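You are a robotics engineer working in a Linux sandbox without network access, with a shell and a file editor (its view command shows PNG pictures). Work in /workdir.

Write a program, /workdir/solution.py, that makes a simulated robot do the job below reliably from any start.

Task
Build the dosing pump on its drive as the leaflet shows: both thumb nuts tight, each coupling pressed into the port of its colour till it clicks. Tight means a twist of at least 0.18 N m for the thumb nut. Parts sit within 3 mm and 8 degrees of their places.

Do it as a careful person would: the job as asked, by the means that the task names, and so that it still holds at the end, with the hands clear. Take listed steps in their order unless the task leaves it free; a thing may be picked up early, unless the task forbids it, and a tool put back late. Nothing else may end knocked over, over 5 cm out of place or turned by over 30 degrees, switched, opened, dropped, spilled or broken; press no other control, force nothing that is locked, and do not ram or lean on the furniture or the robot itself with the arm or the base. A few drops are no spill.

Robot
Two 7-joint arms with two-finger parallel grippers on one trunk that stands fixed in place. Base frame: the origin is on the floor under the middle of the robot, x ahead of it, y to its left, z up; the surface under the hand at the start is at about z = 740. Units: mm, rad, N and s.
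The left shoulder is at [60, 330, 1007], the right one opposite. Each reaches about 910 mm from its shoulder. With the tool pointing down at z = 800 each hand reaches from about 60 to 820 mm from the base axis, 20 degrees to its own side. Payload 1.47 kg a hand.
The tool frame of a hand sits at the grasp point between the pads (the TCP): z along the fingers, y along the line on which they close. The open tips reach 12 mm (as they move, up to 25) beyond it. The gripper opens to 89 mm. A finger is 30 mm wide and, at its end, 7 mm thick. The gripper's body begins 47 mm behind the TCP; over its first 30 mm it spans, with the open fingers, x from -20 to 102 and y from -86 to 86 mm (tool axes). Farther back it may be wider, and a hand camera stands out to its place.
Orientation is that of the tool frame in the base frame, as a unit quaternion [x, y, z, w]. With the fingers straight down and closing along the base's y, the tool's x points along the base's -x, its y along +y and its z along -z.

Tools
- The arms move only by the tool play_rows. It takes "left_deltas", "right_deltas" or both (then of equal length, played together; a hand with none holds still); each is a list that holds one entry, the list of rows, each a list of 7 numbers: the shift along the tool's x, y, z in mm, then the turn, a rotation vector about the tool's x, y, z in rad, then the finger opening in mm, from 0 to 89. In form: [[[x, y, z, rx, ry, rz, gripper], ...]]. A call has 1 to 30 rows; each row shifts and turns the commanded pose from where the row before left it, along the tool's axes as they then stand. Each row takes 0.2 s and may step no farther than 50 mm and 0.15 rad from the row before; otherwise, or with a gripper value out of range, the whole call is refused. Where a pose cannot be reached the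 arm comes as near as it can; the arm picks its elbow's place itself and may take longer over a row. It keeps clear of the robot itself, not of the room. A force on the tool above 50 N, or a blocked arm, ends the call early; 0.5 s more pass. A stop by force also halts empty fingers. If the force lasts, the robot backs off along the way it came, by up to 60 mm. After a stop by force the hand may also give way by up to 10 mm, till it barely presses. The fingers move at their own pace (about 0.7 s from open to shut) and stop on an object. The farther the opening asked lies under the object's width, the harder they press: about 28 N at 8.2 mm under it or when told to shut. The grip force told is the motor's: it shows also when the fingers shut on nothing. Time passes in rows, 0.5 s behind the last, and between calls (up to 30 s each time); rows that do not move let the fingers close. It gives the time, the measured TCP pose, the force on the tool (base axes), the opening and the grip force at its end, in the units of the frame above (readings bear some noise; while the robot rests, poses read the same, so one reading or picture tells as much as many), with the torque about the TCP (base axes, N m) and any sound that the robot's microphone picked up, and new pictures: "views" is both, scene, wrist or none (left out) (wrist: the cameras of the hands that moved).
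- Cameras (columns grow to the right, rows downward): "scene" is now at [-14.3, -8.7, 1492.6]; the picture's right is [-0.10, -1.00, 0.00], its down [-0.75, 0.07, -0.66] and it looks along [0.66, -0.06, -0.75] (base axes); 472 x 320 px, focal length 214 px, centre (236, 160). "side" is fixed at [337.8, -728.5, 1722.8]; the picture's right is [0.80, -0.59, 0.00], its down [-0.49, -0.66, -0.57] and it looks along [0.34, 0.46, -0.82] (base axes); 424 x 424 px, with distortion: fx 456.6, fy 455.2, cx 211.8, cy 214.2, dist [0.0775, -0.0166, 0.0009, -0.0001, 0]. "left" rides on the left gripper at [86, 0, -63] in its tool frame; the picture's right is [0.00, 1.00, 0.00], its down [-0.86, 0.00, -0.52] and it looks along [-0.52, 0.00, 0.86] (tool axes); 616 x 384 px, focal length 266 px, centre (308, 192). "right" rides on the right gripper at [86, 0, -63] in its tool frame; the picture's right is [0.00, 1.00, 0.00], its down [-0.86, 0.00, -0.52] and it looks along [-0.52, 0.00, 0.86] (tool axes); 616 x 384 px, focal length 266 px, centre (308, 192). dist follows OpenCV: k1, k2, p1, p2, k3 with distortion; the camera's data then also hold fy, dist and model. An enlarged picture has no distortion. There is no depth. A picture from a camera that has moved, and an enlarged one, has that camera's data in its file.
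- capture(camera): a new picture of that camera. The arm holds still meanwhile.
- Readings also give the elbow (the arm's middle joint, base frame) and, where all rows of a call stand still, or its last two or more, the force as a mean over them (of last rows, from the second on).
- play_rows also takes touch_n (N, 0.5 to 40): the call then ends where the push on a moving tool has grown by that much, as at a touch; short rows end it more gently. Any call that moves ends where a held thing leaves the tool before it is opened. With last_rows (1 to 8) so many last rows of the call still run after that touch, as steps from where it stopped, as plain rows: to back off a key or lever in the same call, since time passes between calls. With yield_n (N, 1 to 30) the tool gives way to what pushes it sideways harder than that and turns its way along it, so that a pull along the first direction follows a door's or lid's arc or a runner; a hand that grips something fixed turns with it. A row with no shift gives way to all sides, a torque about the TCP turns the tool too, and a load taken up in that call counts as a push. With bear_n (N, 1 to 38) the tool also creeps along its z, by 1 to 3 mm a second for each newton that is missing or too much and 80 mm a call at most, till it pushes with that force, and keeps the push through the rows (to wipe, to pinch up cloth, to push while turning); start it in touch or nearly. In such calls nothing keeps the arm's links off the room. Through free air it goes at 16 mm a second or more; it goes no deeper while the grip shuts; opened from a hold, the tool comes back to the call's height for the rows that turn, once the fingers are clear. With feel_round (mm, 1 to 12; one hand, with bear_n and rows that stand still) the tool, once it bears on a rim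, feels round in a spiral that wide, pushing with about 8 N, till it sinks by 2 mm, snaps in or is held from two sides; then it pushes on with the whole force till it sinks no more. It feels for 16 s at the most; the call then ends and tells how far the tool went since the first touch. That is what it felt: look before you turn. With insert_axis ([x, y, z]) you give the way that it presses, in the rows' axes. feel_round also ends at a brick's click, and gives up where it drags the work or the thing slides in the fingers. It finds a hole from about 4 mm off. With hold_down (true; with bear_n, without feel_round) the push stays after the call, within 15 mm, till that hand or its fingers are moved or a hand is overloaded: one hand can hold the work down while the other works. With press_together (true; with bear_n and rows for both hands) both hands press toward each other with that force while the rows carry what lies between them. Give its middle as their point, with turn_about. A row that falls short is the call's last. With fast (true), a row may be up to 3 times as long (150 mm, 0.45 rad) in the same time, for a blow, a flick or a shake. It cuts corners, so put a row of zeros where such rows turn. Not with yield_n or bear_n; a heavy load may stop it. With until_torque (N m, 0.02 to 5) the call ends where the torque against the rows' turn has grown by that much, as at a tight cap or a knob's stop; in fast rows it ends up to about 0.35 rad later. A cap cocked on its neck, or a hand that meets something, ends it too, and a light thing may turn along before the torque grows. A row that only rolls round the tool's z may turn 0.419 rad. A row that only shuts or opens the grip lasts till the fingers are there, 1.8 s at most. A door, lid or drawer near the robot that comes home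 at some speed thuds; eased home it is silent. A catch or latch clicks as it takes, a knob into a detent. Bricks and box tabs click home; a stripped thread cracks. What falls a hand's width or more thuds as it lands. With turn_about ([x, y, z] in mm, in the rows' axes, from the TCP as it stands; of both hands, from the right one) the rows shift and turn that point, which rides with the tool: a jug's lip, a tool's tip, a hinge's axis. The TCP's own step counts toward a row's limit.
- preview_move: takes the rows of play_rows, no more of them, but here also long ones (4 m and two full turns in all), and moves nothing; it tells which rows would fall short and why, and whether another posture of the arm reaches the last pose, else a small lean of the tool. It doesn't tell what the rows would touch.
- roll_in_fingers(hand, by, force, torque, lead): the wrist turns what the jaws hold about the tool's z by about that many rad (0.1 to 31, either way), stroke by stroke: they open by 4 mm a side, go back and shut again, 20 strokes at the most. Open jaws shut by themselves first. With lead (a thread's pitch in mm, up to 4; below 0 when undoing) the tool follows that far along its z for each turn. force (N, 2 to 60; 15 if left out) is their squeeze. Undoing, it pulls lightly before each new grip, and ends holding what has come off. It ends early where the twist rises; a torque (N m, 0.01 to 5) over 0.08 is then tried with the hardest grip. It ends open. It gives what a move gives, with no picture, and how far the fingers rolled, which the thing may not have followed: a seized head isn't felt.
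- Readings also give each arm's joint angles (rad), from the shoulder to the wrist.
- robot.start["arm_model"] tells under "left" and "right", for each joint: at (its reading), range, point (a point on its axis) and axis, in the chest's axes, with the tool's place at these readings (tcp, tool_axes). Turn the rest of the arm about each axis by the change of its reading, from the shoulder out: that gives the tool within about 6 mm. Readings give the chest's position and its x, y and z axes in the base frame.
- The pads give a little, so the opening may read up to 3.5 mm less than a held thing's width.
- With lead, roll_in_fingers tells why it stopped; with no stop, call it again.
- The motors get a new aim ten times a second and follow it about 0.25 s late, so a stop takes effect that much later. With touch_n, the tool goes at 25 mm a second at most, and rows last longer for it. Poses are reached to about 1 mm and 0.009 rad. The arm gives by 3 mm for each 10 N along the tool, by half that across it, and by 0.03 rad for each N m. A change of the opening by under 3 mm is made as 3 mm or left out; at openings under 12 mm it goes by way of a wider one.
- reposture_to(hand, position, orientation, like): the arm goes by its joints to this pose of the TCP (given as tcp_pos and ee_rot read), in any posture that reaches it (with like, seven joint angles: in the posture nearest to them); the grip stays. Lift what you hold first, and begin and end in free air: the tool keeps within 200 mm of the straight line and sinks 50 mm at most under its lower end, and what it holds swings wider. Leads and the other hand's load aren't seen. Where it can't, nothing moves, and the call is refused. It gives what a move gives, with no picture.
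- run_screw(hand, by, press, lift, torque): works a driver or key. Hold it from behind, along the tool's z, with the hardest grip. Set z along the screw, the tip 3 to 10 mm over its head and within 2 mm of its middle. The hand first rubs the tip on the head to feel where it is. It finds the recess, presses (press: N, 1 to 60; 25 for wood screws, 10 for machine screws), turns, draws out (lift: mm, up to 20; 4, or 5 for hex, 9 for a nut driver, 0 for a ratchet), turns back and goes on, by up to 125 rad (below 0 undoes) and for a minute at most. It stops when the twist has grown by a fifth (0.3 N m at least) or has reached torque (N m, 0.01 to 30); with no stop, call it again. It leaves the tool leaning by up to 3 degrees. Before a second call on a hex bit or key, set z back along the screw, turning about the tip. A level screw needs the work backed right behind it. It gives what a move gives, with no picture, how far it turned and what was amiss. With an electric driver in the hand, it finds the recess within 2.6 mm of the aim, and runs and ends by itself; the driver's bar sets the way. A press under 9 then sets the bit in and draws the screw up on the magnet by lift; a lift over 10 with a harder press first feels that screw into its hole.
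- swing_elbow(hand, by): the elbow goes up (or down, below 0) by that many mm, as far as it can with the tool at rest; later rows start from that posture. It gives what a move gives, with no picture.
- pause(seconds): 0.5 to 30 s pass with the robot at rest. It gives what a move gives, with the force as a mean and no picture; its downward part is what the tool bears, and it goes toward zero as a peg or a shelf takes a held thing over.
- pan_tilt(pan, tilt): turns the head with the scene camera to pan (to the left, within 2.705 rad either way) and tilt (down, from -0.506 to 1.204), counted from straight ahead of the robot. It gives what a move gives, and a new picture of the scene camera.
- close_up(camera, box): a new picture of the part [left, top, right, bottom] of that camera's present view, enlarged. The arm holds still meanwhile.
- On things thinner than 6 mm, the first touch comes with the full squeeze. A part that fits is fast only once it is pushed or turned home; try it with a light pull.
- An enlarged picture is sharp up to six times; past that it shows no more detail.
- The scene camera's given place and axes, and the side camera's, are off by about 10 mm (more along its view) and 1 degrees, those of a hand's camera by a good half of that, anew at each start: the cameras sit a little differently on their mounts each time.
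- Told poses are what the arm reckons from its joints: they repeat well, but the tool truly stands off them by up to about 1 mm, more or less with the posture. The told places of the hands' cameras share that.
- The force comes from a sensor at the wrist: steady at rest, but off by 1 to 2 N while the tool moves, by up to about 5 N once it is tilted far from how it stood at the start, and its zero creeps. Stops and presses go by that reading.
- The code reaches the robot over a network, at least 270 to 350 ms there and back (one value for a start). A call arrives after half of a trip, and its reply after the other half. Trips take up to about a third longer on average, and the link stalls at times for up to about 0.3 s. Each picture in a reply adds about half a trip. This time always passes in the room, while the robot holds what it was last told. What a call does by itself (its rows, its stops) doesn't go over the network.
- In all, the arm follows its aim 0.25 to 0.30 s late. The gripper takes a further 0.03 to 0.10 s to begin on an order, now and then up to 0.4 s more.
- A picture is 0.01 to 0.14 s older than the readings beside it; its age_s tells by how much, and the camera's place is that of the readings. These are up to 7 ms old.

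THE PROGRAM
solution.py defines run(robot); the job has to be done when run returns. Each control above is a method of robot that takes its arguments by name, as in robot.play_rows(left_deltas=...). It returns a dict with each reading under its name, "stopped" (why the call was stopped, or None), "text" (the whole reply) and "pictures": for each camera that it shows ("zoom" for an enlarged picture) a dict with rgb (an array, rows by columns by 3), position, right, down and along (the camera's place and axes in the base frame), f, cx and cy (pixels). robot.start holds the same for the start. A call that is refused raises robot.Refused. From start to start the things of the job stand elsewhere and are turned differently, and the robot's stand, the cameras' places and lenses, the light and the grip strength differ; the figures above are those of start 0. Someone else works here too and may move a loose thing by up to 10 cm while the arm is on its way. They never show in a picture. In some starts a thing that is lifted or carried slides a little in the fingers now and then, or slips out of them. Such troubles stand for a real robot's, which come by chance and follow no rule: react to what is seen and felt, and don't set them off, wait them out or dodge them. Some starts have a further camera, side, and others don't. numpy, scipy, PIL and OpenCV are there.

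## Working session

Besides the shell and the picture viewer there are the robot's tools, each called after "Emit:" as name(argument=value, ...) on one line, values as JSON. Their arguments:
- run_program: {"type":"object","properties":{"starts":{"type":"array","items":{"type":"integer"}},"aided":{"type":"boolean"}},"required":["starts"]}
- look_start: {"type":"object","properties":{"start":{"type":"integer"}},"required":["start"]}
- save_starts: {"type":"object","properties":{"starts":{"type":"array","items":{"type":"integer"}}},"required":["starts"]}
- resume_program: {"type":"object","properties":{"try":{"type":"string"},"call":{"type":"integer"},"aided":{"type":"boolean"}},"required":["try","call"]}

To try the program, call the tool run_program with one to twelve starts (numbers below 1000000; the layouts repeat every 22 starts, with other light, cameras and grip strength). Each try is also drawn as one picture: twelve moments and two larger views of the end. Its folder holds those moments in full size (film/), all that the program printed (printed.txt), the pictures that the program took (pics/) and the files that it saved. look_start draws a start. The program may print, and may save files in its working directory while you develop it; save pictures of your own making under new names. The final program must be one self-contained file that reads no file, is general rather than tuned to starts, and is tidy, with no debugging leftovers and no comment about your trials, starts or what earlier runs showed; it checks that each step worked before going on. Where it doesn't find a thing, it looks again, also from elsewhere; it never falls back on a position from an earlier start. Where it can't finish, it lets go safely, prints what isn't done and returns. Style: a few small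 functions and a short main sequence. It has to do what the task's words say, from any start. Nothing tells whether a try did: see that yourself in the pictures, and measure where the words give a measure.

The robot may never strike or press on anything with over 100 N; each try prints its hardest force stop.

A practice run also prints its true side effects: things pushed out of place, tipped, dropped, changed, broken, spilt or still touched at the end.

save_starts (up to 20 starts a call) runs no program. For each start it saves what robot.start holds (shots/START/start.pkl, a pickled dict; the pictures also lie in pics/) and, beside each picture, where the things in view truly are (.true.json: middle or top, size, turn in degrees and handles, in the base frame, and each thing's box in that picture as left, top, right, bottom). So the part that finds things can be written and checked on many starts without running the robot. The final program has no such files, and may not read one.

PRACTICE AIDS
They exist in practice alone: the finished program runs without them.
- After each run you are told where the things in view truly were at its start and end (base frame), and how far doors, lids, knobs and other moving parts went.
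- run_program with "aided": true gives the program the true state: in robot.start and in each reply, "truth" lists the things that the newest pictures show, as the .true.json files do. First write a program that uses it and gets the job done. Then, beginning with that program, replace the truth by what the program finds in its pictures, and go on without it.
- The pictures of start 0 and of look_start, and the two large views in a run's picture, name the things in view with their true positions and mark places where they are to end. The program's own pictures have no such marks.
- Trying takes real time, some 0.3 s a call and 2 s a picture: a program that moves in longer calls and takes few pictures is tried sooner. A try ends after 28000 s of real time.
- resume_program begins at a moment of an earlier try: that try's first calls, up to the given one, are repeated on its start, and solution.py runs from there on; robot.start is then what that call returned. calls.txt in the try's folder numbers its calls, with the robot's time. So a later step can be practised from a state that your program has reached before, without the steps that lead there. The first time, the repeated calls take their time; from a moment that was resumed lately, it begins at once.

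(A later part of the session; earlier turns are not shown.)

```bash
cd /workdir/dev; cat src/5_plan.py
```

```text
# ---------------------------------------------------------------- choosing a grip

# Where each kind is gripped: x, y, the way the jaws close (None for any), the width, from and to what height.
GRIPS = {"rotor": [(0, 0, a, 51, 7, 25) for a in (45, 135)],
         "roller": [(0, 0, None, 18, 3.5, 15.5)],
         "plate": [(0, 0, None, 16, 8, 18)],
         "housing": [(-20, y, 90, 27.5, 10, 27) for y in (-56.2, 56.2)]
         + [(46.7 * np.cos(a * DEG), 46.7 * np.sin(a * DEG), a, 13.6, 10, 27) for a in (-50, -25, 0, 25, 50)],
         "cassette": [(-59, 0, 0, 28, 8.5, 23.5)],
         "cover": [(0, 0, None, 30, 7.5, 19.5)],
         "nut": [(0, 0, None, 25.7, 6, 16.5)],
         **dict.fromkeys(PORTS, [(0, 0, None, 16.8, 3, 17.5), (0, 0, None, 9, 22, 28)])}
LEANS = (0, -10, 10, -15, 15, -25, 20, 25, 30, 40)
PICK_GAP, RELEASE_GAP = 9, 5
MARGINS, CRAMPED = (1, 3, 5, 10), (np.inf, 6, 1.5, 0.3)
LINE_OF_SIGHT = np.linspace((16, 0, -10), (86, 0, -108), 12)
GRID = np.array([(0, -1000), (1300, 800)])


def block(x0, x1, y, z0, z1, step):
    """Points on the faces of a box."""
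    axes = [np.linspace(a, b, int((b - a) / step) + 2) for a, b in ((x0, x1), (-y, y), (z0, z1))]
    points = np.array(list(product(*axes)))
    return points[((points == points.min(0)) | (points == points.max(0))).any(1)]


def hand_points(opening):
    """Points on the fingers, the gripper, its camera and the wrist, in the tool's frame."""
    pieces = [apply(f.pose, f.shape.points[::5] if f.kind == "finger" else f.shape.skin[::70])
              for f in fingers(np.eye(4), opening)]
    return np.vstack([*pieces, block(-20, 20, opening / 2 + 42, -80, -47, 10), block(60, 104, 18, -85, -47, 10),
                      block(-55, 55, 55, -290, -85, 30)])


def relief(things, level, margins):
    """For each margin, a map of the greatest height within that distance."""
    top = np.full(GRID[1] - GRID[0], level, np.float32)
    for thing in things:
        points = apply(thing.pose, thing.shape.skin)
        np.maximum.at(top, cells(points), points[:, 2])
    top = cv2.morphologyEx(top, cv2.MORPH_CLOSE, np.ones((5, 5)))
    discs = [cv2.getStructuringElement(cv2.MORPH_ELLIPSE, (2 * m + 1,) * 2) for m in margins]
    return [cv2.dilate(top, disc) for disc in discs]


def cells(points):
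    index = np.clip(points[..., :2] - GRID[0] + 0.5, 0, GRID[1] - GRID[0] - 1).astype(int)
    return index[..., 0], index[..., 1]


def overlaps(tools, points, maps):
    """For each map and tool pose, how far the points that ride with the tool dip under the map."""
    points = points @ tools[:, :3, :3].transpose(0, 2, 1) + tools[:, None, :3, 3]
    index = cells(points)
    return np.array([(top[index] - points[..., 2]).max(1) for top in maps])


def pose_costs(arm, tools, opening, maps, rise):
    """How awkward each tool pose is, for the arm and for the room round the hand."""
    shape, tools = tools.shape[:-2], tools.reshape(-1, 4, 4)
    cost, points = np.maximum(arm.strain(tools), arm.strain(raised(tools, rise))), hand_points(opening)
    for i in np.array_split(np.flatnonzero(np.isfinite(cost)), len(cost) // 1000 + 1):
        cost[i] += np.where(overlaps(tools[i], points, maps).T > -0.5, CRAMPED, 0).sum(1)
        cost[i] += 4 * (overlaps(tools[i], LINE_OF_SIGHT, maps[:1])[0] > 0)
    for failed in arm.failed:
        cost += 8 * (norm((tools - failed)[:, :3] * (30, 30, 30, 1), axis=(1, 2)) < 15)
    return cost.reshape(shape)


def sites(thing):
    """Where a thing can be pinched as it lies: the line that the pads touch, ways to close, width, tip height."""
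    bottom, axis = apply(thing.pose, thing.shape.points)[:, 2].min(), thing.pose[:3, 2]
    along = np.arctan2(axis[1], axis[0]) + np.array([0, np.pi])
    for x, y, way, width, low, high in GRIPS[thing.kind]:
        line = apply(thing.pose, [(x, y, z) for z in np.arange(low, high)])
        if thing.lying:
            yield from ((line, along + np.pi / 2, width, bottom + height) for height in (2, 5))
        else:
            ways = np.arange(0, 360, 15) if way is None else np.array([way, way + 180])
            yield line, np.arctan2(*thing.pose[1::-1, 0]) + ways * DEG, width, max(line[:, 2].min(), bottom + 2)
    if thing.lying:
        yield thing.middle + np.outer(range(-3, 4), (0, 0, 1)), along, np.ptp(thing.shape.box[:, 2]), bottom + 2


def fingertips(point, way, lean, offset, height):
    """The pose of the tips of fingers that close that way over a point, leaning and set off along the pads."""
    depth = (12.2 + offset * np.sign(lean)) * abs(np.sin(lean * DEG)) + 6.4 * np.cos(lean * DEG) + 3.6
    pivot = yawed(way - np.pi / 2, (*point[:2], height + depth))
    return pivot @ pose(turn=(0, -lean * DEG, 0)) @ DOWN @ pose((-offset, 0, 10))


def grips(thing):
    """Ways to grip a thing as it lies: per width, the tool's poses in the thing's frame and how poorly each holds."""
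    body = apply(thing.pose, thing.shape.points[::7])
    for line, ways, width, tip_height in sites(thing):
        tools, costs = [], []
        for way, lean, offset in product(ways, LEANS, (0, -4, 4, -8, 8, -11, 11)):
            tips = fingertips(line.mean(0), way, lean, offset, tip_height)
            x, _, z = apply(inv(tips), line).T
            touching = np.sum((abs(x) < 14) & (z < -2))
            x, y, z = apply(inv(tips), body).T
            if touching > 3 and not np.any((abs(x) < 16) & (z < 0) & (abs(abs(y) - width / 2 - 4.5) < 2.5)):
                tools.append(tips @ pose((0, 0, -tip_depth(width))))
                costs.append((lean / 20) ** 2 + (offset / 7) ** 2 + 6 / touching + 4 * (width < 10))
        if tools:
            yield width, inv(thing.pose) @ np.array(tools), np.array(costs)


@dataclass
class Plan:
    """A carry from start to goal, both poses of the part. The grip is the tool's pose in the part's frame."""
    cost: float = np.inf
    arm: Arm = None
    width: float = 0
    grip: np.ndarray = None
    start: np.ndarray = None
    goal: np.ndarray = None


def cheapest(plans):
    return min(plans, key=lambda plan: plan.cost)


def plans(arms, thing, starts, goals, goal_costs, maps):
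    """For each of the thing's start poses, the best plan to carry it to one of the goals."""
    starts, goals, found = np.array(starts), np.array(goals), [Plan()] * len(starts)
    for arm, (width, held, costs) in product(arms, grips(thing)):
        picks = costs + pose_costs(arm, starts[:, None] @ held, width + PICK_GAP, maps, 45)
        usable = np.isfinite(picks).any(0)
        if usable.any():
            picks, held = picks[:, usable], held[usable]
            places = pose_costs(arm, goals[:, None] @ held, width + RELEASE_GAP, maps, 20) + np.c_[goal_costs]
            for n, total in enumerate(picks + places.min(0)):
                j = total.argmin()
                plan = Plan(total[j], arm, width, held[j], starts[n], goals[places[:, j].argmin()])
                found[n] = cheapest([found[n], plan])
    return found


def nudges(arms, thing, others):
    """Ways to push a thing into the open with the back of the shut fingers: merit, arm, tool pose and shift."""
    *maps, crowded = relief(others, TABLE, [*MARGINS, 30])
    body = apply(thing.pose, thing.shape.points[::7])
    core, bottom = 0.8 * body + 0.2 * thing.middle, body[:, 2].min()
    for angle, far in product(np.arange(0, 360, 15) * DEG, (25, 50, 80)):
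        way = yawed(angle)[:3, 0]
        path, end = np.array([pose(way * s) for s in np.linspace(0, far, 9)]), core + way * far
        if overlaps(path[1:], core, maps[:1]).max() > 0 or maps[0][cells(end)].min() < bottom - 3:
            continue
        behind = thing.middle + way * (((body - thing.middle) @ way).min() - 18)
        choices = product((angle, angle + np.pi), (0, -20, 20, -35, 35), (0, -8, 8, -13, 13), bottom + np.array([3, 6]))
        tips = np.array([fingertips(behind, *choice) for choice in choices])
        x, _, z = np.transpose([apply(inv(T), body) for T in tips], (2, 0, 1))
        met = np.mean((abs(x) < 15) & (z < 0), axis=1)
        tools = tips @ pose((0, 0, -tip_depth(0)))
        for arm in arms:
            costs = pose_costs(arm, path[::4, None] @ tools, 0, maps, 45).max(0) + 1 / (met + 1e-3) ** 2
            total = costs.min() + 20 * np.mean(crowded[cells(end)] > end[:, 2]) + far / 40
            yield -total, arm, tools[costs.argmin()], way * (far + 8)
```

```bash
cd /workdir/dev; cat src/6_job.py; cat tail.py; cat build.sh
```

```text
# ---------------------------------------------------------------- the bench

TRIES = 8
LOOKOUTS = {"left": [(560, 240), (790, 260), (770, 0), (540, 0)],
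            "right": [(560, -470), (790, -490), (770, -240), (540, -240)]}


def levelled(motion, about):
    """A small motion without its tilt; the given point goes where it went."""
    return yawed(turn_of(motion)[2], apply(motion, about)) @ pose(-about)


class Bench:
    """The two arms and what is known of the things in front of them, but for those that they hold."""

    def __init__(self, robot):
        self.arms = [Arm(robot, name) for name in LOOKOUTS]
        self.things, self.busy = [], set(self.arms)

    def first(self, kind):
        return next(thing for thing in self.things if thing.kind == kind)

    def loose(self, kind):
        return [thing for thing in self.things if thing.kind == kind and not thing.on]

    def others(self, thing):
        return [other for other in self.things if other is not thing]

    def missing(self, kind):
        return KINDS[kind][0] - sum(thing.kind == kind for thing in self.things)

    def group(self, kind):
        """The thing of this kind and all that is built on it."""
        return [self.first(kind)] + [part for thing in self.things if thing.on == kind
                                     for part in ([thing] if thing.round else self.group(thing.kind))]

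    def route(self, arm, goal):
        """A low way to the goal that keeps the hand and its load over everything."""
        top = relief(self.things, TABLE + 25, [12])
        points = hand_points(arm.opening)
        if arm.load:
            points = np.vstack([points, apply(arm.held, arm.load.shape.points[::5])])
        routes = []
        for back, lean in product((0, 70, 140), (1, 0)):
            via = [tool_pose(T[:3, 3] - (back, 0, 0), lean * lean_of(T), sum(arm.twist(T))) for T in (arm.aim, goal)]
            stops = [arm.aim, *via, goal]
            path = np.array([T for a, b in zip(stops, stops[1:]) for T in arm.line(a, b, 20)])
            need = maximum_filter1d(np.maximum(overlaps(path, points, top)[0] + 10, 0), 3)
            path[:, 2, 3] += np.minimum(np.maximum.accumulate(need), np.maximum.accumulate(need[::-1])[::-1])
            strain = np.minimum(arm.strain(path), 30)
            routes.append((-need.max() / 20 - len(path) / 10 - strain.max() - (strain == 30).sum(), path))
        stops = [arm.aim, *best(routes)[1], goal]
        return [T for a, b in zip(stops, stops[1:]) for T in arm.line(a, b, 45)]

    def park(self, arms):
        for arm in [arm for arm in arms if arm in self.busy]:
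            rest = tool_pose((540, 540 * arm.side, TABLE + 190), (0, 0, 0), 0)
            if arm.at[2, 3] < rest[2, 3]:
                arm.play(self.route(arm, rest))
            arm.swing(rest)
            self.busy.remove(arm)

    def use(self, arm):
        self.park([other for other in self.arms if other is not arm])
        self.busy.add(arm)

    def travel(self, arm, goal):
        self.use(arm)
        if not arm.play(self.route(arm, goal)) or norm(arm.at[:3, 3] - goal[:3, 3]) > 5:
            raise Trouble(f"the {arm.name} arm did not arrive ({arm.stopped})")

    def look_down(self, arm, x, y):
        self.use(arm)
        arm.swing(pose((x, y, TABLE + 380)) @ yawed(-np.pi / 2) @ DOWN @ inv(arm.mount))
        if not arm.calibrated:
            arm.calibrate()
        elif arm.opening != OPEN:
            arm.grip(OPEN)
        return arm.look()

    def hover_over(self, point, opening, rise, ignoring=None):
        """Bring the handier arm's fingertips, upright, to so much above a point; that arm."""
        tools = np.array([tool_pose(point + (0, 0, tip_depth(opening)), (0, 0, 0), a * DEG) for a in range(0, 360, 15)])
        maps = relief(self.others(ignoring), TABLE, MARGINS)
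        _, arm, tool = best((0.5 * (arm in self.busy) - cost, arm, tool) for arm in self.arms
                            for cost, tool in zip(pose_costs(arm, tools, opening, maps, rise), tools))
        arm.grip(opening)
        self.travel(arm, raised(tool, rise))
        return arm

    def identify(self, views):
        """Place all that is not built in yet by what the views show."""
        self.things = [thing for thing in self.things if thing.on]
        for kind in filter(self.missing, KINDS):
            if kind == "drive":
                self.things += [replace(drive, on="table") for drive in find(kind, views, [])[:1]]
            elif self.missing("drive"):
                return
            elif kind == "leaflet":
                self.things.append(replace(find_leaflet(views, self.first("drive")), on="table"))
            else:
                self.things += find(kind, views, self.things)[:self.missing(kind)]

    def survey(self, *wanted):
        """Look over the table, and again from other places while a wanted thing is missing."""
        for shift in ((0, 0), (-90, 110), (-40, -110)):
            views = [self.look_down(arm, *np.add(place, shift)) for arm in self.arms for place in LOOKOUTS[arm.name]]
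            self.identify(views)
            for kind in filter(self.missing, wanted) if self.things else ():
                self.things += find(kind, views, self.things, on_things=True)[:self.missing(kind)]
            for v in views: NOTE('survey', v, self.things)  #dev
            if not any(map(self.missing, wanted)):
                break
        self.park(self.arms)


# ---------------------------------------------------------------- fetching a part

def clearings(bench, thing, rest):
    """Poses in which a thing can be laid that way on the bare table in front of the drive."""
    top, = relief(bench.others(thing), TABLE, [int(norm(np.ptp(thing.shape.box, axis=0)) / 2) + 25])
    middle = bench.first("drive").pose[1, 3] / 2
    spots = [np.array([x, middle + y, TABLE]) for x in (480, 440, 400) for y in (0, -70, 70, -140, 140, -210, 210)]
    spots = [spot for spot in spots if top[cells(spot)] <= TABLE][:3]
    rest = pose(-apply(rest, thing.shape.middle) * (1, 1, 0)) @ rest
    return [yawed(a * DEG, spot) @ rest for spot in spots for a in range(0, 360, 30)]


def relays(bench, thing, goals, maps):
    """Plans to lay a thing somewhere else, or another way up, from where it is easier to build in."""
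    usual, *unusual = resting(thing.kind)
    stops = clearings(bench, thing, usual)
    if not stops:
        return []
    onward = np.array([plan.cost + 3 for plan in plans(bench.arms, Thing(thing.kind, stops[0]), stops, goals, 0, maps)])
    if thing.pose[2, 2] < -0.5:
        stops, onward = clearings(bench, thing, unusual[0]), 0
    found = plans(bench.arms, thing, [thing.pose], stops, onward, maps)
    for drop in (3, 6) if thing.pose[2, 2] < usual[2, 2] - 0.5 else ():
        found += plans(bench.arms, thing, [thing.pose], raised(np.array(stops), drop), onward + drop, maps)
    return found


def plan_for(bench, thing, seat):
    """How to carry a thing to its seat, or else to a place from where that is easier; and whether it is direct."""
    maps, goals = relief(bench.others(thing), TABLE, MARGINS), seat.goals(bench, seat.stop)
    direct, = plans(bench.arms, thing, [thing.pose], goals, 0, maps)
    plan = cheapest([direct, *(relays(bench, thing, goals, maps) if direct.cost > 8 else ())])
    return plan, plan is direct


def measure_load(bench, arm, views):
    """Fit the held part between the pads, where it can shift along them and tilt about the line they close on."""
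    load, others = arm.load, bench.things
    frame = arm.at @ pose((0, 0, 12), (0, np.arctan2(arm.held[0, 2], arm.held[2, 2]), 0))
    spread = (2, 0.7, 2, 0.02, 0.06, 1e-3 if load.round else 0.06)

    def refit(start, reaches=FINE):
        motion, found = fit([(view, load.moved(start)) for view in views], frame, spread, reaches, others)
        return found - norm(apply(motion @ start, load.middle) - load.middle) / 150, motion @ start

    slides = product(range(-10, 11, 2), range(-10, 11, 2), range(-20, 21, 4))
    slid = best_motion([(view, load) for view in views],
                       [frame @ pose((x, 0, z), (0, a * DEG, 0)) @ inv(frame) for x, z, a in slides], 1.5, others)
    rough = [refit(start, (3, 2, 1.5, 1))[1] for start in (np.eye(4), slid)]
    sight = unit(load.middle - views[0].eye)
    tries = [refit(start) for start in [np.eye(4), *(pose(sight * d) @ T for T in rough for d in (-4, 0, 4))]]
    found, motion = best(tries)
    arm.hold(load, motion @ load.pose)
    LOG('  load', found, (inv(frame) @ motion @ frame)[:3, 3], turn_of(inv(frame) @ motion @ frame) / DEG, np.array([t[0] for t in tries]))  #dev
    return found


def find_near(thing, view, others):
    """The thing as a view shows it, at or near where it is expected."""
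    on_things = thing.middle[2] > TABLE + 16
    score, seen = rate(thing, [view], [unexplained(view, others, thing.kind if on_things else None)], others)
    LOG('  seen', score, seen.middle, seen.middle - thing.middle)  #dev
    NOTE('hover', view, [seen] + others)  #dev
    found = [seen] if score > SURE else find(thing.kind, [view], others, on_things)
    if not found:
        raise Trouble(f"the {thing.kind} is not where it was")
    return min(found, key=lambda other: norm(other.middle - thing.middle))


def approach(bench, thing, plan):
    """Look at a thing from just above; False where it lies otherwise than planned for."""
    arm, tool = plan.arm, plan.start @ plan.grip
    arm.opening = plan.width + PICK_GAP
    arm.failed.append(tool)
    bench.travel(arm, raised(tool, 45))
    seen = find_near(thing, arm.look(), bench.others(thing))
    arm.failed.pop()
    change = inv(thing.pose) @ seen.pose
    plan.start = thing.pose = seen.pose
    return norm(change[:3, 3]) < 8 and norm(turn_of(change)) < 15 * DEG


def take(bench, thing, plan):
    arm, tool = plan.arm, plan.start @ plan.grip
    arm.failed.append(tool)
    arm.move(tool, 4, touch_n=3)
    if norm(arm.at[:3, 3] - tool[:3, 3]) > 3:
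        raise Trouble(f"the hand met something on its way down to the {thing.kind}")
    arm.grip(max(plan.width - 9, 0))
    LOG('  grip', arm.width, plan.width, arm.force)  #dev
    if not -4 < arm.width - plan.width < 2:
        raise Trouble(f"the {thing.kind} is not in the fingers")
    arm.failed.pop()
    off_centre = (inv(arm.at) @ tool)[1, 3]
    arm.hold(thing, pose(-off_centre * arm.at[:3, 1]) @ plan.start)
    arm.origin = thing.pose
    bench.things.remove(thing)
    arm.move(raised(arm.aim, 35), 10)
    view = arm.look(apply(thing.pose, thing.shape.box), 25)
    measure_load(bench, arm, [view])
    NOTE('lifted', view, bench.things + [thing])  #dev


def lower(arm, depth, force):
    """Go down under guard; how much of the way is left."""
    goal = raised(arm.aim, -depth)
    arm.move(goal, 1.5, touch_n=force)
    LOG('  lower', depth, 'left', arm.at[2, 3] - goal[2, 3], arm.force, bool(arm.stopped))  #dev
    return arm.at[2, 3] - goal[2, 3]


def let_go(arm):
    arm.load, arm.aim = None, arm.at
    arm.grip(min(arm.width + RELEASE_GAP + 1, OPEN))
    arm.move(raised(arm.aim, 45), 4, touch_n=4)
    LOG('  away', arm.force, arm.stopped)  #dev


def lay_down(bench, arm, goal):
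    bench.travel(arm, raised(goal, 12) @ inv(arm.held))
    lower(arm, 15, 2)
    arm.load.pose = raised(goal, min(0, TABLE - apply(goal, arm.load.shape.points)[:, 2].min()))
    bench.things.append(arm.load)
    let_go(arm)


def nudge(bench, thing):
    """Push a thing that lies too close to others for the fingers into the open."""
    merit, arm, tool, shift = best([(-np.inf,) * 4, *nudges(bench.arms, thing, bench.others(thing))])
    LOG('nudge', thing.kind, thing.middle, merit, shift)  #dev
    if merit == -np.inf:
        raise Trouble(f"no hand gets at the {thing.kind}")
    arm.grip(0)
    bench.travel(arm, raised(tool, 45))
    NOTE('nudge', arm.look(), bench.things)  #dev
    if lower(arm, 45, 3) > 3:
        arm.failed.append(tool)
        raise Trouble(f"the hand met something on its way down beside the {thing.kind}")
    if not arm.move(pose(shift) @ tool, 3, touch_n=5):
        arm.failed.append(tool)
    thing.pose = pose((arm.at - tool)[:3, 3] - 8 * unit(shift)) @ thing.pose
    arm.move(pose(-5 * unit(shift)) @ arm.at, 3)
    arm.move(raised(arm.aim, 70), 10)
    arm.grip(OPEN)
    view = arm.look()
    thing.pose = find_near(thing, view, bench.others(thing)).pose
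    NOTE('nudge', view, bench.things)  #dev


def fetch(bench, seat):
    """Get a part for the seat into a hand, in a grip that suits the seat; the plan that was followed."""
    for attempt in range(8):
        if not bench.loose(seat.kind):
            raise Trouble(f"cannot find the {seat.kind}")
        options = [(thing, *plan_for(bench, thing, seat)) for thing in bench.loose(seat.kind)]
        thing, plan, direct = min(options, key=lambda option: option[1].cost)
        if not plan.arm or plan.cost > 25 and not attempt:
            nudge(bench, thing)
            continue
        LOG(seat.kind, thing.middle, plan.arm.name, 'cost', plan.cost, 'width', plan.width, 'lean', norm(lean_of(thing.pose @ plan.grip)) / DEG, 'direct' if direct else 'relay')  #dev
        if approach(bench, thing, plan):
            take(bench, thing, plan)
            if direct:
                return plan
            lay_down(bench, plan.arm, plan.goal)
    raise Trouble(f"got no good grip on the {seat.kind}")


# ---------------------------------------------------------------- building a part in

@dataclass
class Seat:
    """Where a part goes on another thing.

    Above that place it begins to slide on at the height entry, comes to rest at stop until it is
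    fastened, and counts as on below limit.
    """
    kind: str
    base: str
    at: tuple
    entry: float
    stop: float = 0
    limit: float = 3
    fasten: object = None
    part: Thing = None

    def goals(self, bench, height=0):
        alike = KINDS[self.kind][2] if self.kind not in PORTS else 0
        return [raised(bench.first(self.base).pose, height) @ yawed(a * DEG, self.at)
                for a in range(0, 360, alike or 15)]

    def height(self, bench, part):
        return part.pose[2, 3] - self.goals(bench)[0][2, 3]


def measure_seat(bench, seat, views):
    """Fit all that is built so far, then the part that carries the seat, which has some play."""
    place = apply(bench.first(seat.base).pose, seat.at)
    others = bench.things + [arm.load for arm in bench.arms if arm.load]
    stages = [("drive", place, (2, 2, 0.3, 0.01, 0.01, 0.02), (3, 2, 1.5, *FINE))]
    if seat.base in ("rotor", "cassette"):
        play = 1 if seat.base == "cassette" else 0.3
        stages += [(seat.base, bench.first(seat.base).middle, (play, play, 0.1, 1e-3, 1e-3, 0.1), (2, 1.5, *FINE))]
    for kind, about, spread, reaches in stages:
        group = bench.group(kind)
        motion, found = fit([(view, thing) for view in views for thing in group], pose(about), spread, reaches, others)
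        LOG('  seat', kind, found, apply(motion, about) - about, turn_of(motion) / DEG)  #dev
        for thing in group:
            thing.pose = levelled(motion, about) @ thing.pose
        for view in views:
            view.pose = levelled(motion, about) @ inv(motion) @ view.pose
            view.eye = view.pose[:3, 3]
    for v in views: NOTE('seat', v, others)  #dev


def align(bench, arm, seat, turn):
    """Bring the held part just over its seat, by pictures that show both."""
    load = arm.load

    def over(gap):
        return seat.goals(bench, seat.entry + gap)[turn] @ inv(arm.held)

    bench.travel(arm, over(8))
    for _ in range(3):
        both = [apply(raised(load.pose, -h), load.shape.box) for h in (0, seat.entry + 8)]
        views = [arm.look(np.vstack(both), 30), arm.look()]
        if measure_load(bench, arm, views) < 0.2:
            raise Trouble(f"cannot make out how the {seat.kind} sits in the fingers")
        measure_seat(bench, seat, views)
        change = inv(arm.at) @ over(8)
        LOG('  change', change[:3, 3], turn_of(change) / DEG)  #dev
        if norm(change[:3, 3]) < 4 and norm(turn_of(change)) < 4 * DEG:
            break
        arm.move(over(8), 5, touch_n=3)
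    arm.move(over(2.5), 3, touch_n=3)
    LOG('  miss', over(2.5)[:3, 3] - arm.at[:3, 3], bool(arm.stopped))  #dev


def slide_on(bench, arm, seat):
    """Lower the held part, feeling round for the way in where it bears on a rim; whether it went on."""
    def rest():
        return seat.height(bench, arm.load) - seat.stop

    lower(arm, rest() + 3, 4)
    LOG('  seated', seat.height(bench, arm.load), np.array(arm.joints))  #dev
    if rest() > 2.5:
        arm.play([arm.aim] * 3, bear_n=14 if seat.kind in PORTS else 10, feel_round=4, insert_axis=(-arm.at[2, :3]).tolist())
        LOG('  feel', seat.height(bench, arm.load), arm.force, [l for l in arm.text.split('\n') if not l.startswith(('left_', 'right_', 'chest', 'head'))])  #dev
    if rest() > 2.5:
        lower(arm, rest() + 3, 4)
    return seat.height(bench, arm.load) < seat.limit


def inspect(bench, arm, seat):
    """Look whether a part is on the seat; how high it stands there, or infinity if none shows."""
    bench.things, seat.part = bench.others(seat.part), None
    built, part = list(bench.things), Thing(seat.kind, seat.goals(bench)[0])
    views = [arm.look(np.vstack([apply(raised(part.pose, h), part.shape.box) for h in (0, seat.entry)]), 50), arm.look()]
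    bench.things.append(part)
    measure_seat(bench, seat, views)
    bench.things, tries = built, []
    for start in (Thing(seat.kind, seat.goals(bench, h)[0]) for h in np.arange(0, seat.entry + 3, 3)):
        spread = (0.5, 0.5, 2, 0.02, 0.02, 1e-3 if part.round else 0.03)
        motion, found = fit([(view, start) for view in views], start.pose, spread, (1.5, *FINE), built)
        tries.append((found, start.moved(motion)))
    found, part = best(tries)
    height, colours = seat.height(bench, part), shows(views[1], part, built)
    LOG('  inspect', 'edges', found, 'colours', colours, 'height', height)  #dev
    for v in views: NOTE('after', v, built + [part])  #dev
    if found * colours < 0.15:
        return np.inf
    if height < seat.limit:
        kept = height if seat.fasten and height > 2.5 else 0
        part = seat.part = Thing(seat.kind, seat.goals(bench, kept)[0], seat.base)
    bench.things.append(part)
    return height


def square_rotor(bench, arm):
    """The rotor has play on its shaft and may have been turned; turn it back by the held plate."""
    rotor = bench.first("rotor").pose
    turn = turn_of(inv(rotor) @ bench.first("drive").pose)[2]
    LOG('  rotor off', turn / DEG)  #dev
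    if abs(turn) > 3 * DEG:
        motion = rotor @ yawed(turn) @ inv(rotor)
        arm.move(motion @ arm.aim, 1, touch_n=5)
        for thing in bench.group("rotor"):
            thing.pose = motion @ thing.pose


def place(bench, seat):
    plan = fetch(bench, seat)
    arm, part = plan.arm, plan.arm.load
    turn = np.argmin([norm(turn_of(inv(goal) @ plan.goal)) for goal in seat.goals(bench)])
    for _ in range(3):
        align(bench, arm, seat, turn)
        if slide_on(bench, arm, seat):
            break
        arm.move(raised(arm.at, seat.entry + 8 - seat.height(bench, part)), 3)
    else:
        arm.failed.append(arm.origin @ plan.grip)
        raise Trouble(f"the {seat.kind} does not go on")
    if seat.kind == "plate":
        square_rotor(bench, arm)
    let_go(arm)
    if inspect(bench, arm, seat) >= seat.limit:
        raise Trouble(f"the {seat.kind} does not sit in its place")


def tighten(bench, seat):
    """Run the nut down its stud till the twist is well over what counts as tight."""
    arm = bench.hover_over(apply(seat.part.pose, (0, 0, 5.5)), 36, 25, seat.part)
    if lower(arm, 25, 3) > 2:
        raise Trouble("the fingers do not get round the nut")
    for _ in range(5):
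        arm.note(arm.robot.roll_in_fingers(hand=arm.name, by=31, lead=1, torque=0.26))
        LOG('  roll', arm.at[:3, 3], arm.force, [l for l in arm.text.split('\n') if not l.startswith(('left_', 'right_', 'chest', 'head'))])  #dev
        if arm.stopped:
            break
    tight = "torque asked for" in (arm.stopped or "")
    arm.opening = max(arm.width, 36)
    arm.move(raised(arm.at, 30), 4, touch_n=4)
    if inspect(bench, arm, seat) > 2.5 or not tight:
        raise Trouble("the nut is not tight")


def press(bench, seat):
    """Press the coupling home with the shut fingertips, harder and harder till it clicks."""
    arm = bench.hover_over(apply(seat.part.pose, (0, 0, 33)), 0, 15, seat.part)
    if lower(arm, 22, 3) < 1.5:
        raise Trouble(f"the fingertips do not meet the {seat.kind}")
    for force in (12, 19, 26, 32, 38, 38):
        arm.push(force)
        clicked = "snap" in arm.text or "click" in arm.text
        height = arm.at[2, 3] - tip_depth(0) - seat.goals(bench, 33)[0][2, 3]
        LOG('  press', height, arm.at[:3, 3], arm.force, [l for l in arm.text.split('\n') if not l.startswith(('left_', 'right_', 'chest', 'head'))])  #dev
        if clicked:
            break
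    arm.push(1)
    LOG('  eased', arm.at[:3, 3], arm.force)  #dev
    arm.move(raised(arm.at, 35), 5)
    arm.grip(OPEN)
    if inspect(bench, arm, seat) > seat.limit or abs(height) > (4 if clicked else 2):
        raise Trouble(f"the {seat.kind} has not clicked home")


# ---------------------------------------------------------------- the job

def free_hands(bench):
    """Put back what a hand still holds, and lift the hands off the work."""
    for arm in [arm for arm in bench.arms if arm in bench.busy]:
        NOTE('trouble', arm.look(), bench.things)  #dev
        if arm.load:
            try:
                lay_down(bench, arm, arm.origin)
            except Trouble:
                lower(arm, arm.at[2, 3] - TABLE, 2) if arm.load else None
        let_go(arm)
        arm.move(raised(arm.aim, 50), 10)


def recover(bench, seat):
    """Free the hands and find out anew where things are."""
    free_hands(bench)
    top = apply(seat.goals(bench)[0], SHAPES[seat.kind].middle) + (0, 0, seat.entry + 25)
    if inspect(bench, bench.hover_over(top, OPEN, 20), seat) == np.inf:
        bench.survey(seat.kind)


def build(bench, seat):
    """Do one step of the leaflet, with a fresh look and a new try after each trouble."""
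    for attempt in range(TRIES):
        try:
            if attempt:
                recover(bench, seat)
            if not seat.part:
                place(bench, seat)
            if seat.fasten:
                seat.fasten(bench, seat)
                seat.part.pose = seat.goals(bench)[0]
            return
        except (Trouble, bench.arms[0].robot.Refused) as trouble:
            LOG('TROUBLE', trouble)  #dev
            print(f"{seat.kind}, try {attempt + 1}: {trouble}")
    raise Trouble(f"gave up on the {seat.kind}")


def leaflet():
    return [Seat("rotor", "drive", (0, 0, DECK), 18),
            *(Seat("roller", "rotor", (*pin, 4), 22, limit=6) for pin in PINS),
            Seat("plate", "rotor", (0, 0, 21), 5),
            Seat("housing", "drive", (0, 0, DECK), 47.5),
            Seat("cassette", "drive", (0, 0, DECK), 27),
            Seat("cover", "drive", (0, 0, DECK + 27), 20.5),
            *(Seat("nut", "drive", (*stud, DECK + 32), 15.5, 6, 9, tighten) for stud in STUDS),
            *(Seat(kind, "cassette", (*port, 24), 14, 4, 10.5, press) for kind, port in PORTS.items())]


def run(robot):
    bench, steps = Bench(robot), leaflet()
    del steps[:SKIP]  #dev
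    try:
        bench.survey(*KINDS)
        if bench.missing("drive"):
            raise Trouble("cannot find the drive")
        while steps:
            build(bench, steps[0])
            MARK(bench, 13 - len(steps))  #dev
            steps.pop(0)
    except (Trouble, robot.Refused) as trouble:
        print(f"Stopped: {trouble}. Not done: {', '.join(seat.kind for seat in steps)}.")
        free_hands(bench)
    bench.park(bench.arms)


# ---------------------------------------------------------------- dev recorder
import pickle as _pickle, time as _time, traceback as _tb
np.set_printoptions(precision=2, suppress=True, linewidth=170)
class _Rec:
    def __init__(s, robot):
        s._r, s.Refused, s.start, s.log, s.notes, s.marks = robot, robot.Refused, robot.start, [], [], []
        s.log.append(('start', {}, s.pack(robot.start)))
    @staticmethod
    def pack(r):
        r = dict(r)
        if 'pictures' in r:
            r['pictures'] = {k: {**p, 'rgb': cv2.imencode('.png', p['rgb'])[1]} for k, p in r['pictures'].items()}
        return r
    def __getattr__(s, name):
        def call(**kw):
            try:
                r = getattr(s._r, name)(**kw)
            except s.Refused as e:
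                s.log.append((name, kw, str(e))); raise
            s.log.append((name, kw, s.pack(r)))
            for p in r.get('pictures', {}).values(): _IDS[id(p['rgb'])] = len(s.log) - 1
            s.last = r
            return r
        return call
_run, _IDS, _LINES = run, {}, []
REC = None
def LOG(*a):
    _LINES.append(' '.join(['[%d]' % (len(REC.log) - 1)] + ['%.2f' % x if isinstance(x, (float, np.floating)) else str(x) for x in a]))
def NOTE(tag, view, things):
    REC.notes.append(dict(tag=tag, wood=view.wood, call=_IDS.get(id(view.rgb)), pose=view.pose, tool=view.tool, fingers=[(f.kind, f.pose) for f in view.fingers], things=[(t.kind, t.pose.copy(), t.on) for t in things]))
def MARK(bench, step):
    REC.marks.append(dict(call=len(REC.log) - 1, step=step, things=[(t.kind, t.pose.copy(), t.on) for t in bench.things], arms=[{k: v for k, v in vars(a).items() if k not in ('robot', 'load', 'lens')} | {'lens': {k: v for k, v in a.lens.items() if k != 'rgb'}} for a in bench.arms], busy=[a.name for a in bench.busy]))
def run(robot):
    global REC
    REC = _Rec(robot); t = _time.process_time()
    try:
        _run(REC)
    except Exception:
        LOG(_tb.format_exc()); print(_tb.format_exc()[-300:])
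    finally:
        _pickle.dump(REC.log, open('log.pkl', 'wb'))
        _pickle.dump((REC.notes, REC.marks), open('notes.pkl', 'wb'))
        open('dev.txt', 'w').write('\n'.join(_LINES) + '\n')
        print('calls', len(REC.log), 'cpu %.0f' % (_time.process_time() - t))
SKIP = 0
if 'RESUME' in globals():
    import base64 as _b
    _M = _pickle.loads(_b.b64decode(RESUME)); SKIP = _M['step'] + 1
    def _init(s, robot):
        s.arms = []
        for d in _M['arms']:
            a = Arm.__new__(Arm); vars(a).update(d); a.robot = robot; a.load = None; a.failed = []; a.calibrated = True; a.wood = d.get("wood", 0)
            a.lens = {**d['lens'], 'rgb': np.zeros((384, 616, 3), np.uint8)}; s.arms.append(a)
        s.things = [Thing(*t) for t in _M['things']]; s.busy = {a for a in s.arms if a.name in _M['busy']}
    Bench.__init__ = _init
    _survey = Bench.survey
    def _once(s, *w):
        Bench.survey = _survey
    Bench.survey = _once
#!/bin/bash
# build.sh [extra files...] : dev build;  build.sh final : tidy build
cd /workdir/dev
if [ "$1" = final ]; then cat src/[0-9]*.py | grep -v '#dev$' > ../solution.py
else cat src/[0-9]*.py "$@" tail.py > ../solution.py; fi
(cat src/[0-9]*.py; printf '\ndef LOG(*a): print(*["%%.2f" %% x if isinstance(x, (float, np.floating)) else x for x in a])\ndef NOTE(*a): pass\ndef MARK(*a): pass\n') > sol.py
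python3 -m py_compile ../solution.py && wc -l ../solution.py
```

```bash
cd /workdir; ls -d runs/* 2>/dev/null | tail -12; ls | head -30; for d in $(ls -d */028_start16 */029_start13 */029_start17 */029_start18 */030_start3 2>/dev/null); do echo == $d; awk '/coupling/ {p=1} p' $d/dev.txt | grep -v '  find' | tail -62 | cut -c1-230 | grep -E 'coupling|seat |feel|seated|inspect|change|load' ; done | head -150
```

```text
runs/026_start19
runs/026_start20
runs/027_start13
runs/028_start13
runs/028_start16
runs/029_start13
runs/029_start17
runs/029_start18
runs/029_start19
runs/029_start20
runs/029_start3
runs/030_start3
__pycache__
dev
pics
runs
shots
solution.py
start0
== runs/028_start16
[221]   seat drive 0.43 [ 0.74 -0.1   0.77] [-0.03  0.09  0.18]
[221]   inspect edges 0.47 colours 1.00 height 7.57
[233]   seat drive 0.46 [-0.1   1.65 -0.95] [ 0.28  0.05 -0.24]
[233]   inspect edges 0.49 colours 0.99 height -0.80
[233] inlet coupling [713.01 299.59 748.66] left cost 5.37 width 16.80 lean 0.00 direct
[241]   load 0.49 [0.63 0.53 0.76] [ 0.08  0.43 -0.  ] [0.47 0.47 0.49 0.44 0.48 0.41 0.32]
[244]   load 0.53 [ 1.   -0.35  0.49] [-0.08  0.19  0.  ] [0.52 0.53 0.52 0.47 0.53 0.52 0.47]
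[244]   seat drive 0.45 [ 0.09 -0.43 -0.26] [ 0.07 -0.5  -0.26]
[244]   seat cassette 0.51 [ 0.2  -0.1   0.03] [0.01 0.03 0.06]
[244]   change [1.03 1.26 1.19] [-0.24 -0.58 -0.19]
[246]   seated 15.13 [ 1.62  1.14 -0.72  1.49 -0.97  1.2   2.33]
[247]   feel 6.93 [3.4 3.1 1.7] ['t: 885.5', "left joints allow a turn about the tool's z of: [5.411, -1.396]", 'the left tool went since the first touch: [-1.0, -0.8, -8.7]', 'stopped in row 3 (left hand): it sank and bears again
[252]   seat drive 0.41 [-0.58  0.18  0.09] [-0.32 -0.7  -0.15]
[252]   seat cassette 0.60 [ 1.51 -0.29  0.05] [ 0.01  0.01 -0.48]
[252]   inspect edges 0.40 colours 0.99 height 5.63
[263]   seat drive 0.40 [-0.39 -0.65  0.64] [-0.06 -0.03  0.4 ]
[263]   seat cassette 0.14 [-0.38  0.09  0.06] [ 0.01  0.01 -0.11]
[263]   inspect edges 0.36 colours 0.93 height 3.61
[263] outlet coupling [590.06 370.73 747.99] left cost 3.46 width 16.80 lean 10.00 direct
[269]   load 0.61 [-1.86  0.08 -0.66] [0.21 1.29 0.  ] [0.61 0.59 0.61 0.61 0.59 0.61 0.61]
[273]   load 0.65 [1.06 0.01 0.16] [-0.1  -0.18  0.  ] [0.65 0.63 0.65 0.63 0.62 0.64 0.63]
[273]   seat drive 0.27 [-1.12  0.54  0.3 ] [0.14 0.84 0.11]
[273]   seat cassette 0.36 [-1.64  0.01  0.15] [ 0.03  0.05 -0.58]
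[273]   change [ 1.1   1.75 -3.24] [0.49 0.02 0.08]
[275]   seated 9.19 [ 1.29  0.88 -0.23  1.59 -1.5   1.2  -0.69]
[276]   feel 3.45 [2.8 0.  7. ] ['t: 976.9', "left joints allow a turn about the tool's z of: [2.269, -3.665]", 'the left tool went since the first touch: [1.2, 0.2, -5.7]']
[280]   seat drive 0.39 [ 1.18 -0.06  0.47] [ 0.02  0.51 -0.07]
[280]   seat cassette 0.38 [-0.8  -0.03 -0.08] [ 0.04 -0.03 -0.36]
[280]   inspect edges 0.51 colours 0.00 height 3.57
[280] TROUBLE the outlet coupling does not sit in its place
[288]   seat drive 0.39 [ 0.25 -0.28 -1.14] [0.24 0.04 0.06]
[288]   seat cassette 0.44 [ 0.22  0.5  -0.02] [-0.04 -0.    0.37]
[288]   inspect edges 0.37 colours 0.94 height 6.15
[299]   seat drive 0.46 [-0.38 -0.14  0.03] [ 0.08 -0.11 -0.1 ]
[299]   seat cassette 0.49 [-0.26  0.27 -0.03] [-0.02 -0.03  0.19]
[299]   inspect edges 0.41 colours 0.95 height 0.78
== runs/029_start13
[272]   seat drive 0.36 [0.41 0.36 0.03] [-0.87  0.04 -0.2 ]
[272]   inspect edges 0.58 colours 1.00 height -0.50
[272] inlet coupling [784.56  74.11 748.22] left cost 10.23 width 16.80 lean 20.00 relay
[280]   load 0.41 [0.27 0.08 0.65] [ 1.32 -0.58 -0.04] [0.36 0.39 0.41 0.37 0.4  0.41 0.39]
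[284] inlet coupling [ 480.   -149.35  748.3 ] right cost 3.91 width 16.80 lean 0.00 direct
[293]   load 0.50 [-1.    0.14 -0.59] [-0.06  1.    0.  ] [0.5  0.48 0.5  0.49 0.48 0.5  0.49]
[296]   load 0.55 [ 1.02 -0.32 -0.85] [-0.34 -0.29  0.  ] [0.25 0.55 0.55 0.54 0.55 0.55 0.54]
[296]   seat drive 0.50 [-0.38 -0.33 -0.48] [-0.08  0.03  0.28]
[296]   seat cassette 0.66 [-0.06  0.64  0.  ] [ 0.02 -0.    0.04]
[296]   change [ 0.56 -0.53 -1.51] [-0.36  0.38  0.29]
[298]   seated 9.25 [ 0.82  0.98  0.03  1.48 -1.35  1.79 -0.65]
[299]   feel 4.16 [-3.4 -1.5  9.3] ['t: 1054.5', "right joints allow a turn about the tool's z of: [3.84, -2.269]", 'the right tool went since the first touch: [1.2, 0.4, -3.8]']
[303]   seat drive 0.55 [ 0.68 -0.17  0.08] [ 0.11  0.21 -0.13]
[303]   seat cassette 0.60 [-0.18  1.03  0.03] [0.04 0.   0.3 ]
[303]   inspect edges 0.63 colours 0.52 height 5.41
[315]   seat drive 0.39 [-1.2  -0.27 -0.36] [-0.16 -0.58  0.4 ]
[315]   seat cassette 0.77 [ 0.92 -0.7   0.03] [ 0.01  0.01 -0.63]
[315]   inspect edges 0.41 colours 0.94 height -0.17
[315] outlet coupling [649.06 180.66 747.69] left cost 3.91 width 16.80 lean 10.00 direct
[323]   load 0.50 [2.38 0.32 2.64] [ 0.84  0.01 -0.  ] [0.34 0.48 0.5  0.47 0.44 0.49 0.5 ]
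[326]   load 0.56 [-0.39 -0.05 -0.54] [-0.04 -0.18  0.  ] [0.56 0.55 0.56 0.54 0.55 0.56 0.54]
[326]   seat drive 0.41 [ 1.05 -0.86 -1.14] [-0.3   0.72 -0.06]
[326]   seat cassette 0.50 [0.05 0.19 0.1 ] [ 0.02 -0.02  0.12]
[326]   change [-2.16  1.1  -0.55] [-0.03  0.15  0.05]
[328]   seated 11.79 [ 1.27  1.13 -0.34  1.17 -1.31  1.12  2.21]
[329]   feel 6.84 [ 0.4  0.  -2. ] ['t: 1139.1', "left joints allow a turn about the tool's z of: [5.236, -0.698]", 'the left tool went since the first touch: [-3.1, 0.6, -5.5]', 'stops so far: 1, the hardest at 50 N', 'stopped in
[334]   seat drive 0.36 [-1.28  0.01  0.39] [-0.4   0.16 -0.27]
[334]   seat cassette 0.59 [-1.19 -0.78  0.11] [ 0.02  0.06 -0.31]
[334]   inspect edges 0.39 colours 0.98 height 6.98
[349]   seat drive 0.49 [-0.15  0.87  0.93] [-0.34 -0.25  0.07]
[349]   seat cassette 0.58 [-0.13 -0.46  0.04] [ 0.02  0.04 -0.51]
[349]   inspect edges 0.44 colours 0.91 height 0.21
== runs/029_start17
[370]   seat drive 0.42 [0.44 0.99 0.77] [-0.09  0.29 -0.11]
[370]   inspect edges 0.53 colours 1.00 height -0.56
[370] inlet coupling [759.54  47.31 747.39] left cost 8.09 width 46.80 lean 20.00 relay
[379]   load 0.47 [-0.19  0.03  1.82] [-0.09 -3.93 -0.01] [0.46 0.42 0.46 0.45 0.42 0.47 0.46]
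[384] inlet coupling [ 480.   -264.77  748.3 ] left cost 2.58 width 16.80 lean 15.00 direct
[390]   load 0.53 [ 0.4  -0.14  0.12] [ 0.2   0.74 -0.  ] [0.53 0.52 0.53 0.42 0.51 0.5  0.41]
[393]   load 0.46 [2.02 0.3  0.88] [-0.16 -2.5   0.  ] [0.46 0.45 0.45 0.44 0.45 0.45 0.44]
[393]   seat drive 0.45 [ 0.06 -0.13  0.65] [-0.02  0.31  0.16]
[393]   seat cassette 0.52 [-0.51 -0.75  0.08] [ 0.04 -0.03 -1.16]
[393]   change [-0.04  0.02 -0.97] [0.88 2.36 0.16]
[395]   seated 14.46 [ 0.96  0.83  0.18  1.55 -1.45  1.46 -0.76]
[396]   feel 6.47 [-0.2  0.1  1.8] ['t: 1272.5', "left joints allow a turn about the tool's z of: [2.269, -3.84]", 'the left tool went since the first touch: [1.4, 2.7, -8.8]', 'stopped in row 3 (left hand): it sank and bears agai
[400]   seat drive 0.40 [ 0.3   0.54 -0.04] [-0.09  0.3  -0.4 ]
[400]   seat cassette 0.44 [-0.24  0.21  0.29] [0.05 0.07 1.31]
[400]   inspect edges 0.41 colours 0.67 height 5.43
[412]   seat drive 0.36 [-1.1  -0.54 -1.08] [-0.15  0.72  0.29]
[412]   seat cassette 0.76 [ 0.89  1.46 -0.02] [-0.03 -0.01 -0.1 ]
[412]   inspect edges 0.33 colours 0.94 height 0.45
[412] outlet coupling [728.21 335.25 747.15] left cost 2.58 width 16.80 lean 15.00 direct
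[418]   load 0.49 [-0.59 -0.42 -0.74] [ 0.22  0.57 -0.  ] [0.49 0.47 0.49 0.43 0.23 0.25 0.17]
[422]   load 0.48 [1.18 0.51 0.5 ] [-0.41 -2.22  0.  ] [0.48 0.46 0.47 0.45 0.44 0.47 0.46]
[422]   seat drive 0.41 [1.07 0.18 1.05] [-0.12  0.12 -0.08]
[422]   seat cassette 0.54 [-0.5  -0.63 -0.1 ] [ 0.1  -0.04 -0.73]
[422]   change [-1.37 -1.17 -0.17] [0.55 2.31 0.87]
[424]   seated 13.91 [ 1.05  1.    0.15  1.25 -1.4   1.52 -0.89]
[425]   feel 5.68 [-0.8  0.4  1.1] ['t: 1352.3', "left joints allow a turn about the tool's z of: [2.094, -3.84]", 'the left tool went since the first touch: [2.5, 1.2, -8.8]', 'stops so far: 1, the hardest at 50 N', 'stopped in r
[429]   seat drive 0.44 [0.26 0.26 0.26] [-0.08  0.22 -0.02]
[429]   seat cassette 0.45 [-0.79 -1.    0.06] [-0.08  0.01 -0.67]
[429]   inspect edges 0.50 colours 0.77 height 5.43
[441]   seat drive 0.37 [-1.5  -0.45 -0.99] [-0.06  0.47 -0.1 ]
[441]   seat cassette 0.54 [ 1.31  1.05 -0.26] [-0.01 -0.09  1.22]
[441]   inspect edges 0.33 colours 0.95 height 0.68
== runs/029_start18
[284]   seat drive 0.40 [ 0.03 -0.46  0.17] [-0.22  0.26 -0.22]
[284]   inspect edges 0.53 colours 1.00 height 0.47
[284] inlet coupling [725.23 112.87 748.85] left cost 4.45 width 16.80 lean 15.00 direct
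[292]   load 0.49 [0.18 0.04 0.33] [-0.37  0.58 -0.01] [0.49 0.48 0.48 0.42 0.49 0.44 0.33]
[296]   load 0.51 [ 2.69 -0.26  0.33] [ 0.2  -2.63  0.  ] [0.49 0.51 0.51 0.5  0.51 0.51 0.5 ]
[296]   seat drive 0.37 [-1.55  0.55  0.91] [-0.07  0.61  0.38]
[296]   seat cassette 0.48 [-0.24 -0.17 -0.03] [ 0.   -0.01 -0.21]
[296]   change [-0.45  1.25 -4.22] [ 0.01  2.75 -0.14]
[299]   load 0.50 [-1.72 -0.51  0.33] [-0.07  0.87 -0.  ] [0.4  0.5  0.49 0.47 0.5  0.49 0.47]
[299]   seat drive 0.50 [ 0.16 -0.3  -0.04] [-0.04  0.53  0.12]
[299]   seat cassette 0.58 [-1.34 -1.06 -0.24] [ 0.02 -0.07  0.12]
[299]   change [ 0.69 -0.56 -0.58] [-0.43 -0.79  0.05]
[301]   seated 14.82 [ 0.65  0.66  0.4   1.92 -1.6   1.5  -0.62]
[302]   feel 5.72 [0.5 0.2 0.8] ['t: 1041.4', "left joints allow a turn about the tool's z of: [2.443, -3.665]", 'the left tool went since the first touch: [2.4, 2.5, -10.1]', 'stopped in row 3 (left hand): it sank and bears again
[306]   seat drive 0.43 [2.21 1.23 0.11] [ 0.09 -0.14 -0.5 ]
[306]   seat cassette 0.49 [-0.27  0.84  0.42] [-0.01  0.12 -1.09]
[306]   inspect edges 0.33 colours 0.70 height 3.87
[317]   seat drive 0.38 [-2.18  0.15 -1.13] [0.24 0.68 0.12]
[317]   seat cassette 0.71 [ 1.02  1.6  -0.02] [-0.03  0.01  1.25]
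[317]   inspect edges 0.36 colours 0.95 height 0.09
[317] outlet coupling [525.66  87.81 747.83] right cost 8.52 width 46.80 lean 10.00 relay
[326]   load 0.47 [-0.84 -0.35  0.65] [ 0.25  0.15 -0.  ] [0.47 0.39 0.44 0.41 0.39 0.44 0.41]
[330] outlet coupling [480.   135.63 748.3 ] right cost 2.42 width 16.80 lean 10.00 direct
[332] outlet coupling [488.77 136.68 748.16] right cost 2.42 width 16.80 lean 10.00 direct
[338]   load 0.55 [-0.26 -0.18 -0.14] [ 0.01  1.35 -0.  ] [0.55 0.5  0.55 0.54 0.55 0.38 0.29]
[341]   load 0.56 [ 0.83 -0.02 -0.13] [ 0.12 -0.46 -0.  ] [0.53 0.56 0.56 0.55 0.56 0.56 0.55]
[341]   seat drive 0.46 [-0.56 -0.1   0.14] [ 1.02  0.95 -1.7 ]
[341]   seat cassette 0.49 [ 0.1  -0.09  0.05] [-0.01  0.01  0.06]
[341]   change [-0.29  0.18 -0.04] [1.44 0.44 0.32]
[343]   seated 14.03 [ 0.66  0.71  0.4   1.94 -1.67  1.62 -0.56]
[344]   feel 5.21 [-1.3 -2.4  0.4] ['t: 1166.0', "right joints allow a turn about the tool's z of: [3.491, -2.443]", 'the right tool went since the first touch: [2.9, -3.2, -9.4]', 'stopped in row 3 (right hand): it sank and bears
[348]   seat drive 0.37 [ 0.97 -1.95  0.86] [0.13 0.83 1.48]
[348]   seat cassette 0.41 [ 0.9  -1.3   0.11] [-0.01  0.04 -0.04]
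[348]   inspect edges 0.49 colours 0.76 height 5.43
[359]   seat drive 0.44 [ 0.09  0.24 -0.56] [0.8  1.27 0.18]
[359]   seat cassette 0.56 [-0.18 -0.35 -0.11] [ 0.01 -0.08 -0.33]
[359]   inspect edges 0.39 colours 0.95 height 0.72
== runs/030_start3
[0] nudge inlet coupling [686.14  88.61 747.54] -7.15 [88.  0.  0.]
[12] inlet coupling [714.41  92.08 748.33] left cost 4.72 width 16.80 lean 15.00 direct
[18]   load 0.53 [0.52 0.39 0.04] [-0.25  0.73  0.  ] [0.53 0.51 0.53 0.52 0.51 0.53 0.51]
[22]   load 0.60 [-0.21  0.11  0.31] [-0.03 -0.1   0.  ] [0.59 0.6  0.59 0.56 0.6  0.59 0.56]
[22]   seat drive 0.38 [-0.56 -1.49  1.03] [-0.52  0.1   2.39]
[22]   seat cassette 0.54 [ 0.1   0.01 -0.04] [ 0.01 -0.01  0.01]
[22]   change [-0.02 -1.8  -0.43] [-2.53 -0.06 -0.57]
[24]   seated 14.05 [ 0.64  0.75  0.35  1.76 -1.65  1.49 -0.69]
```

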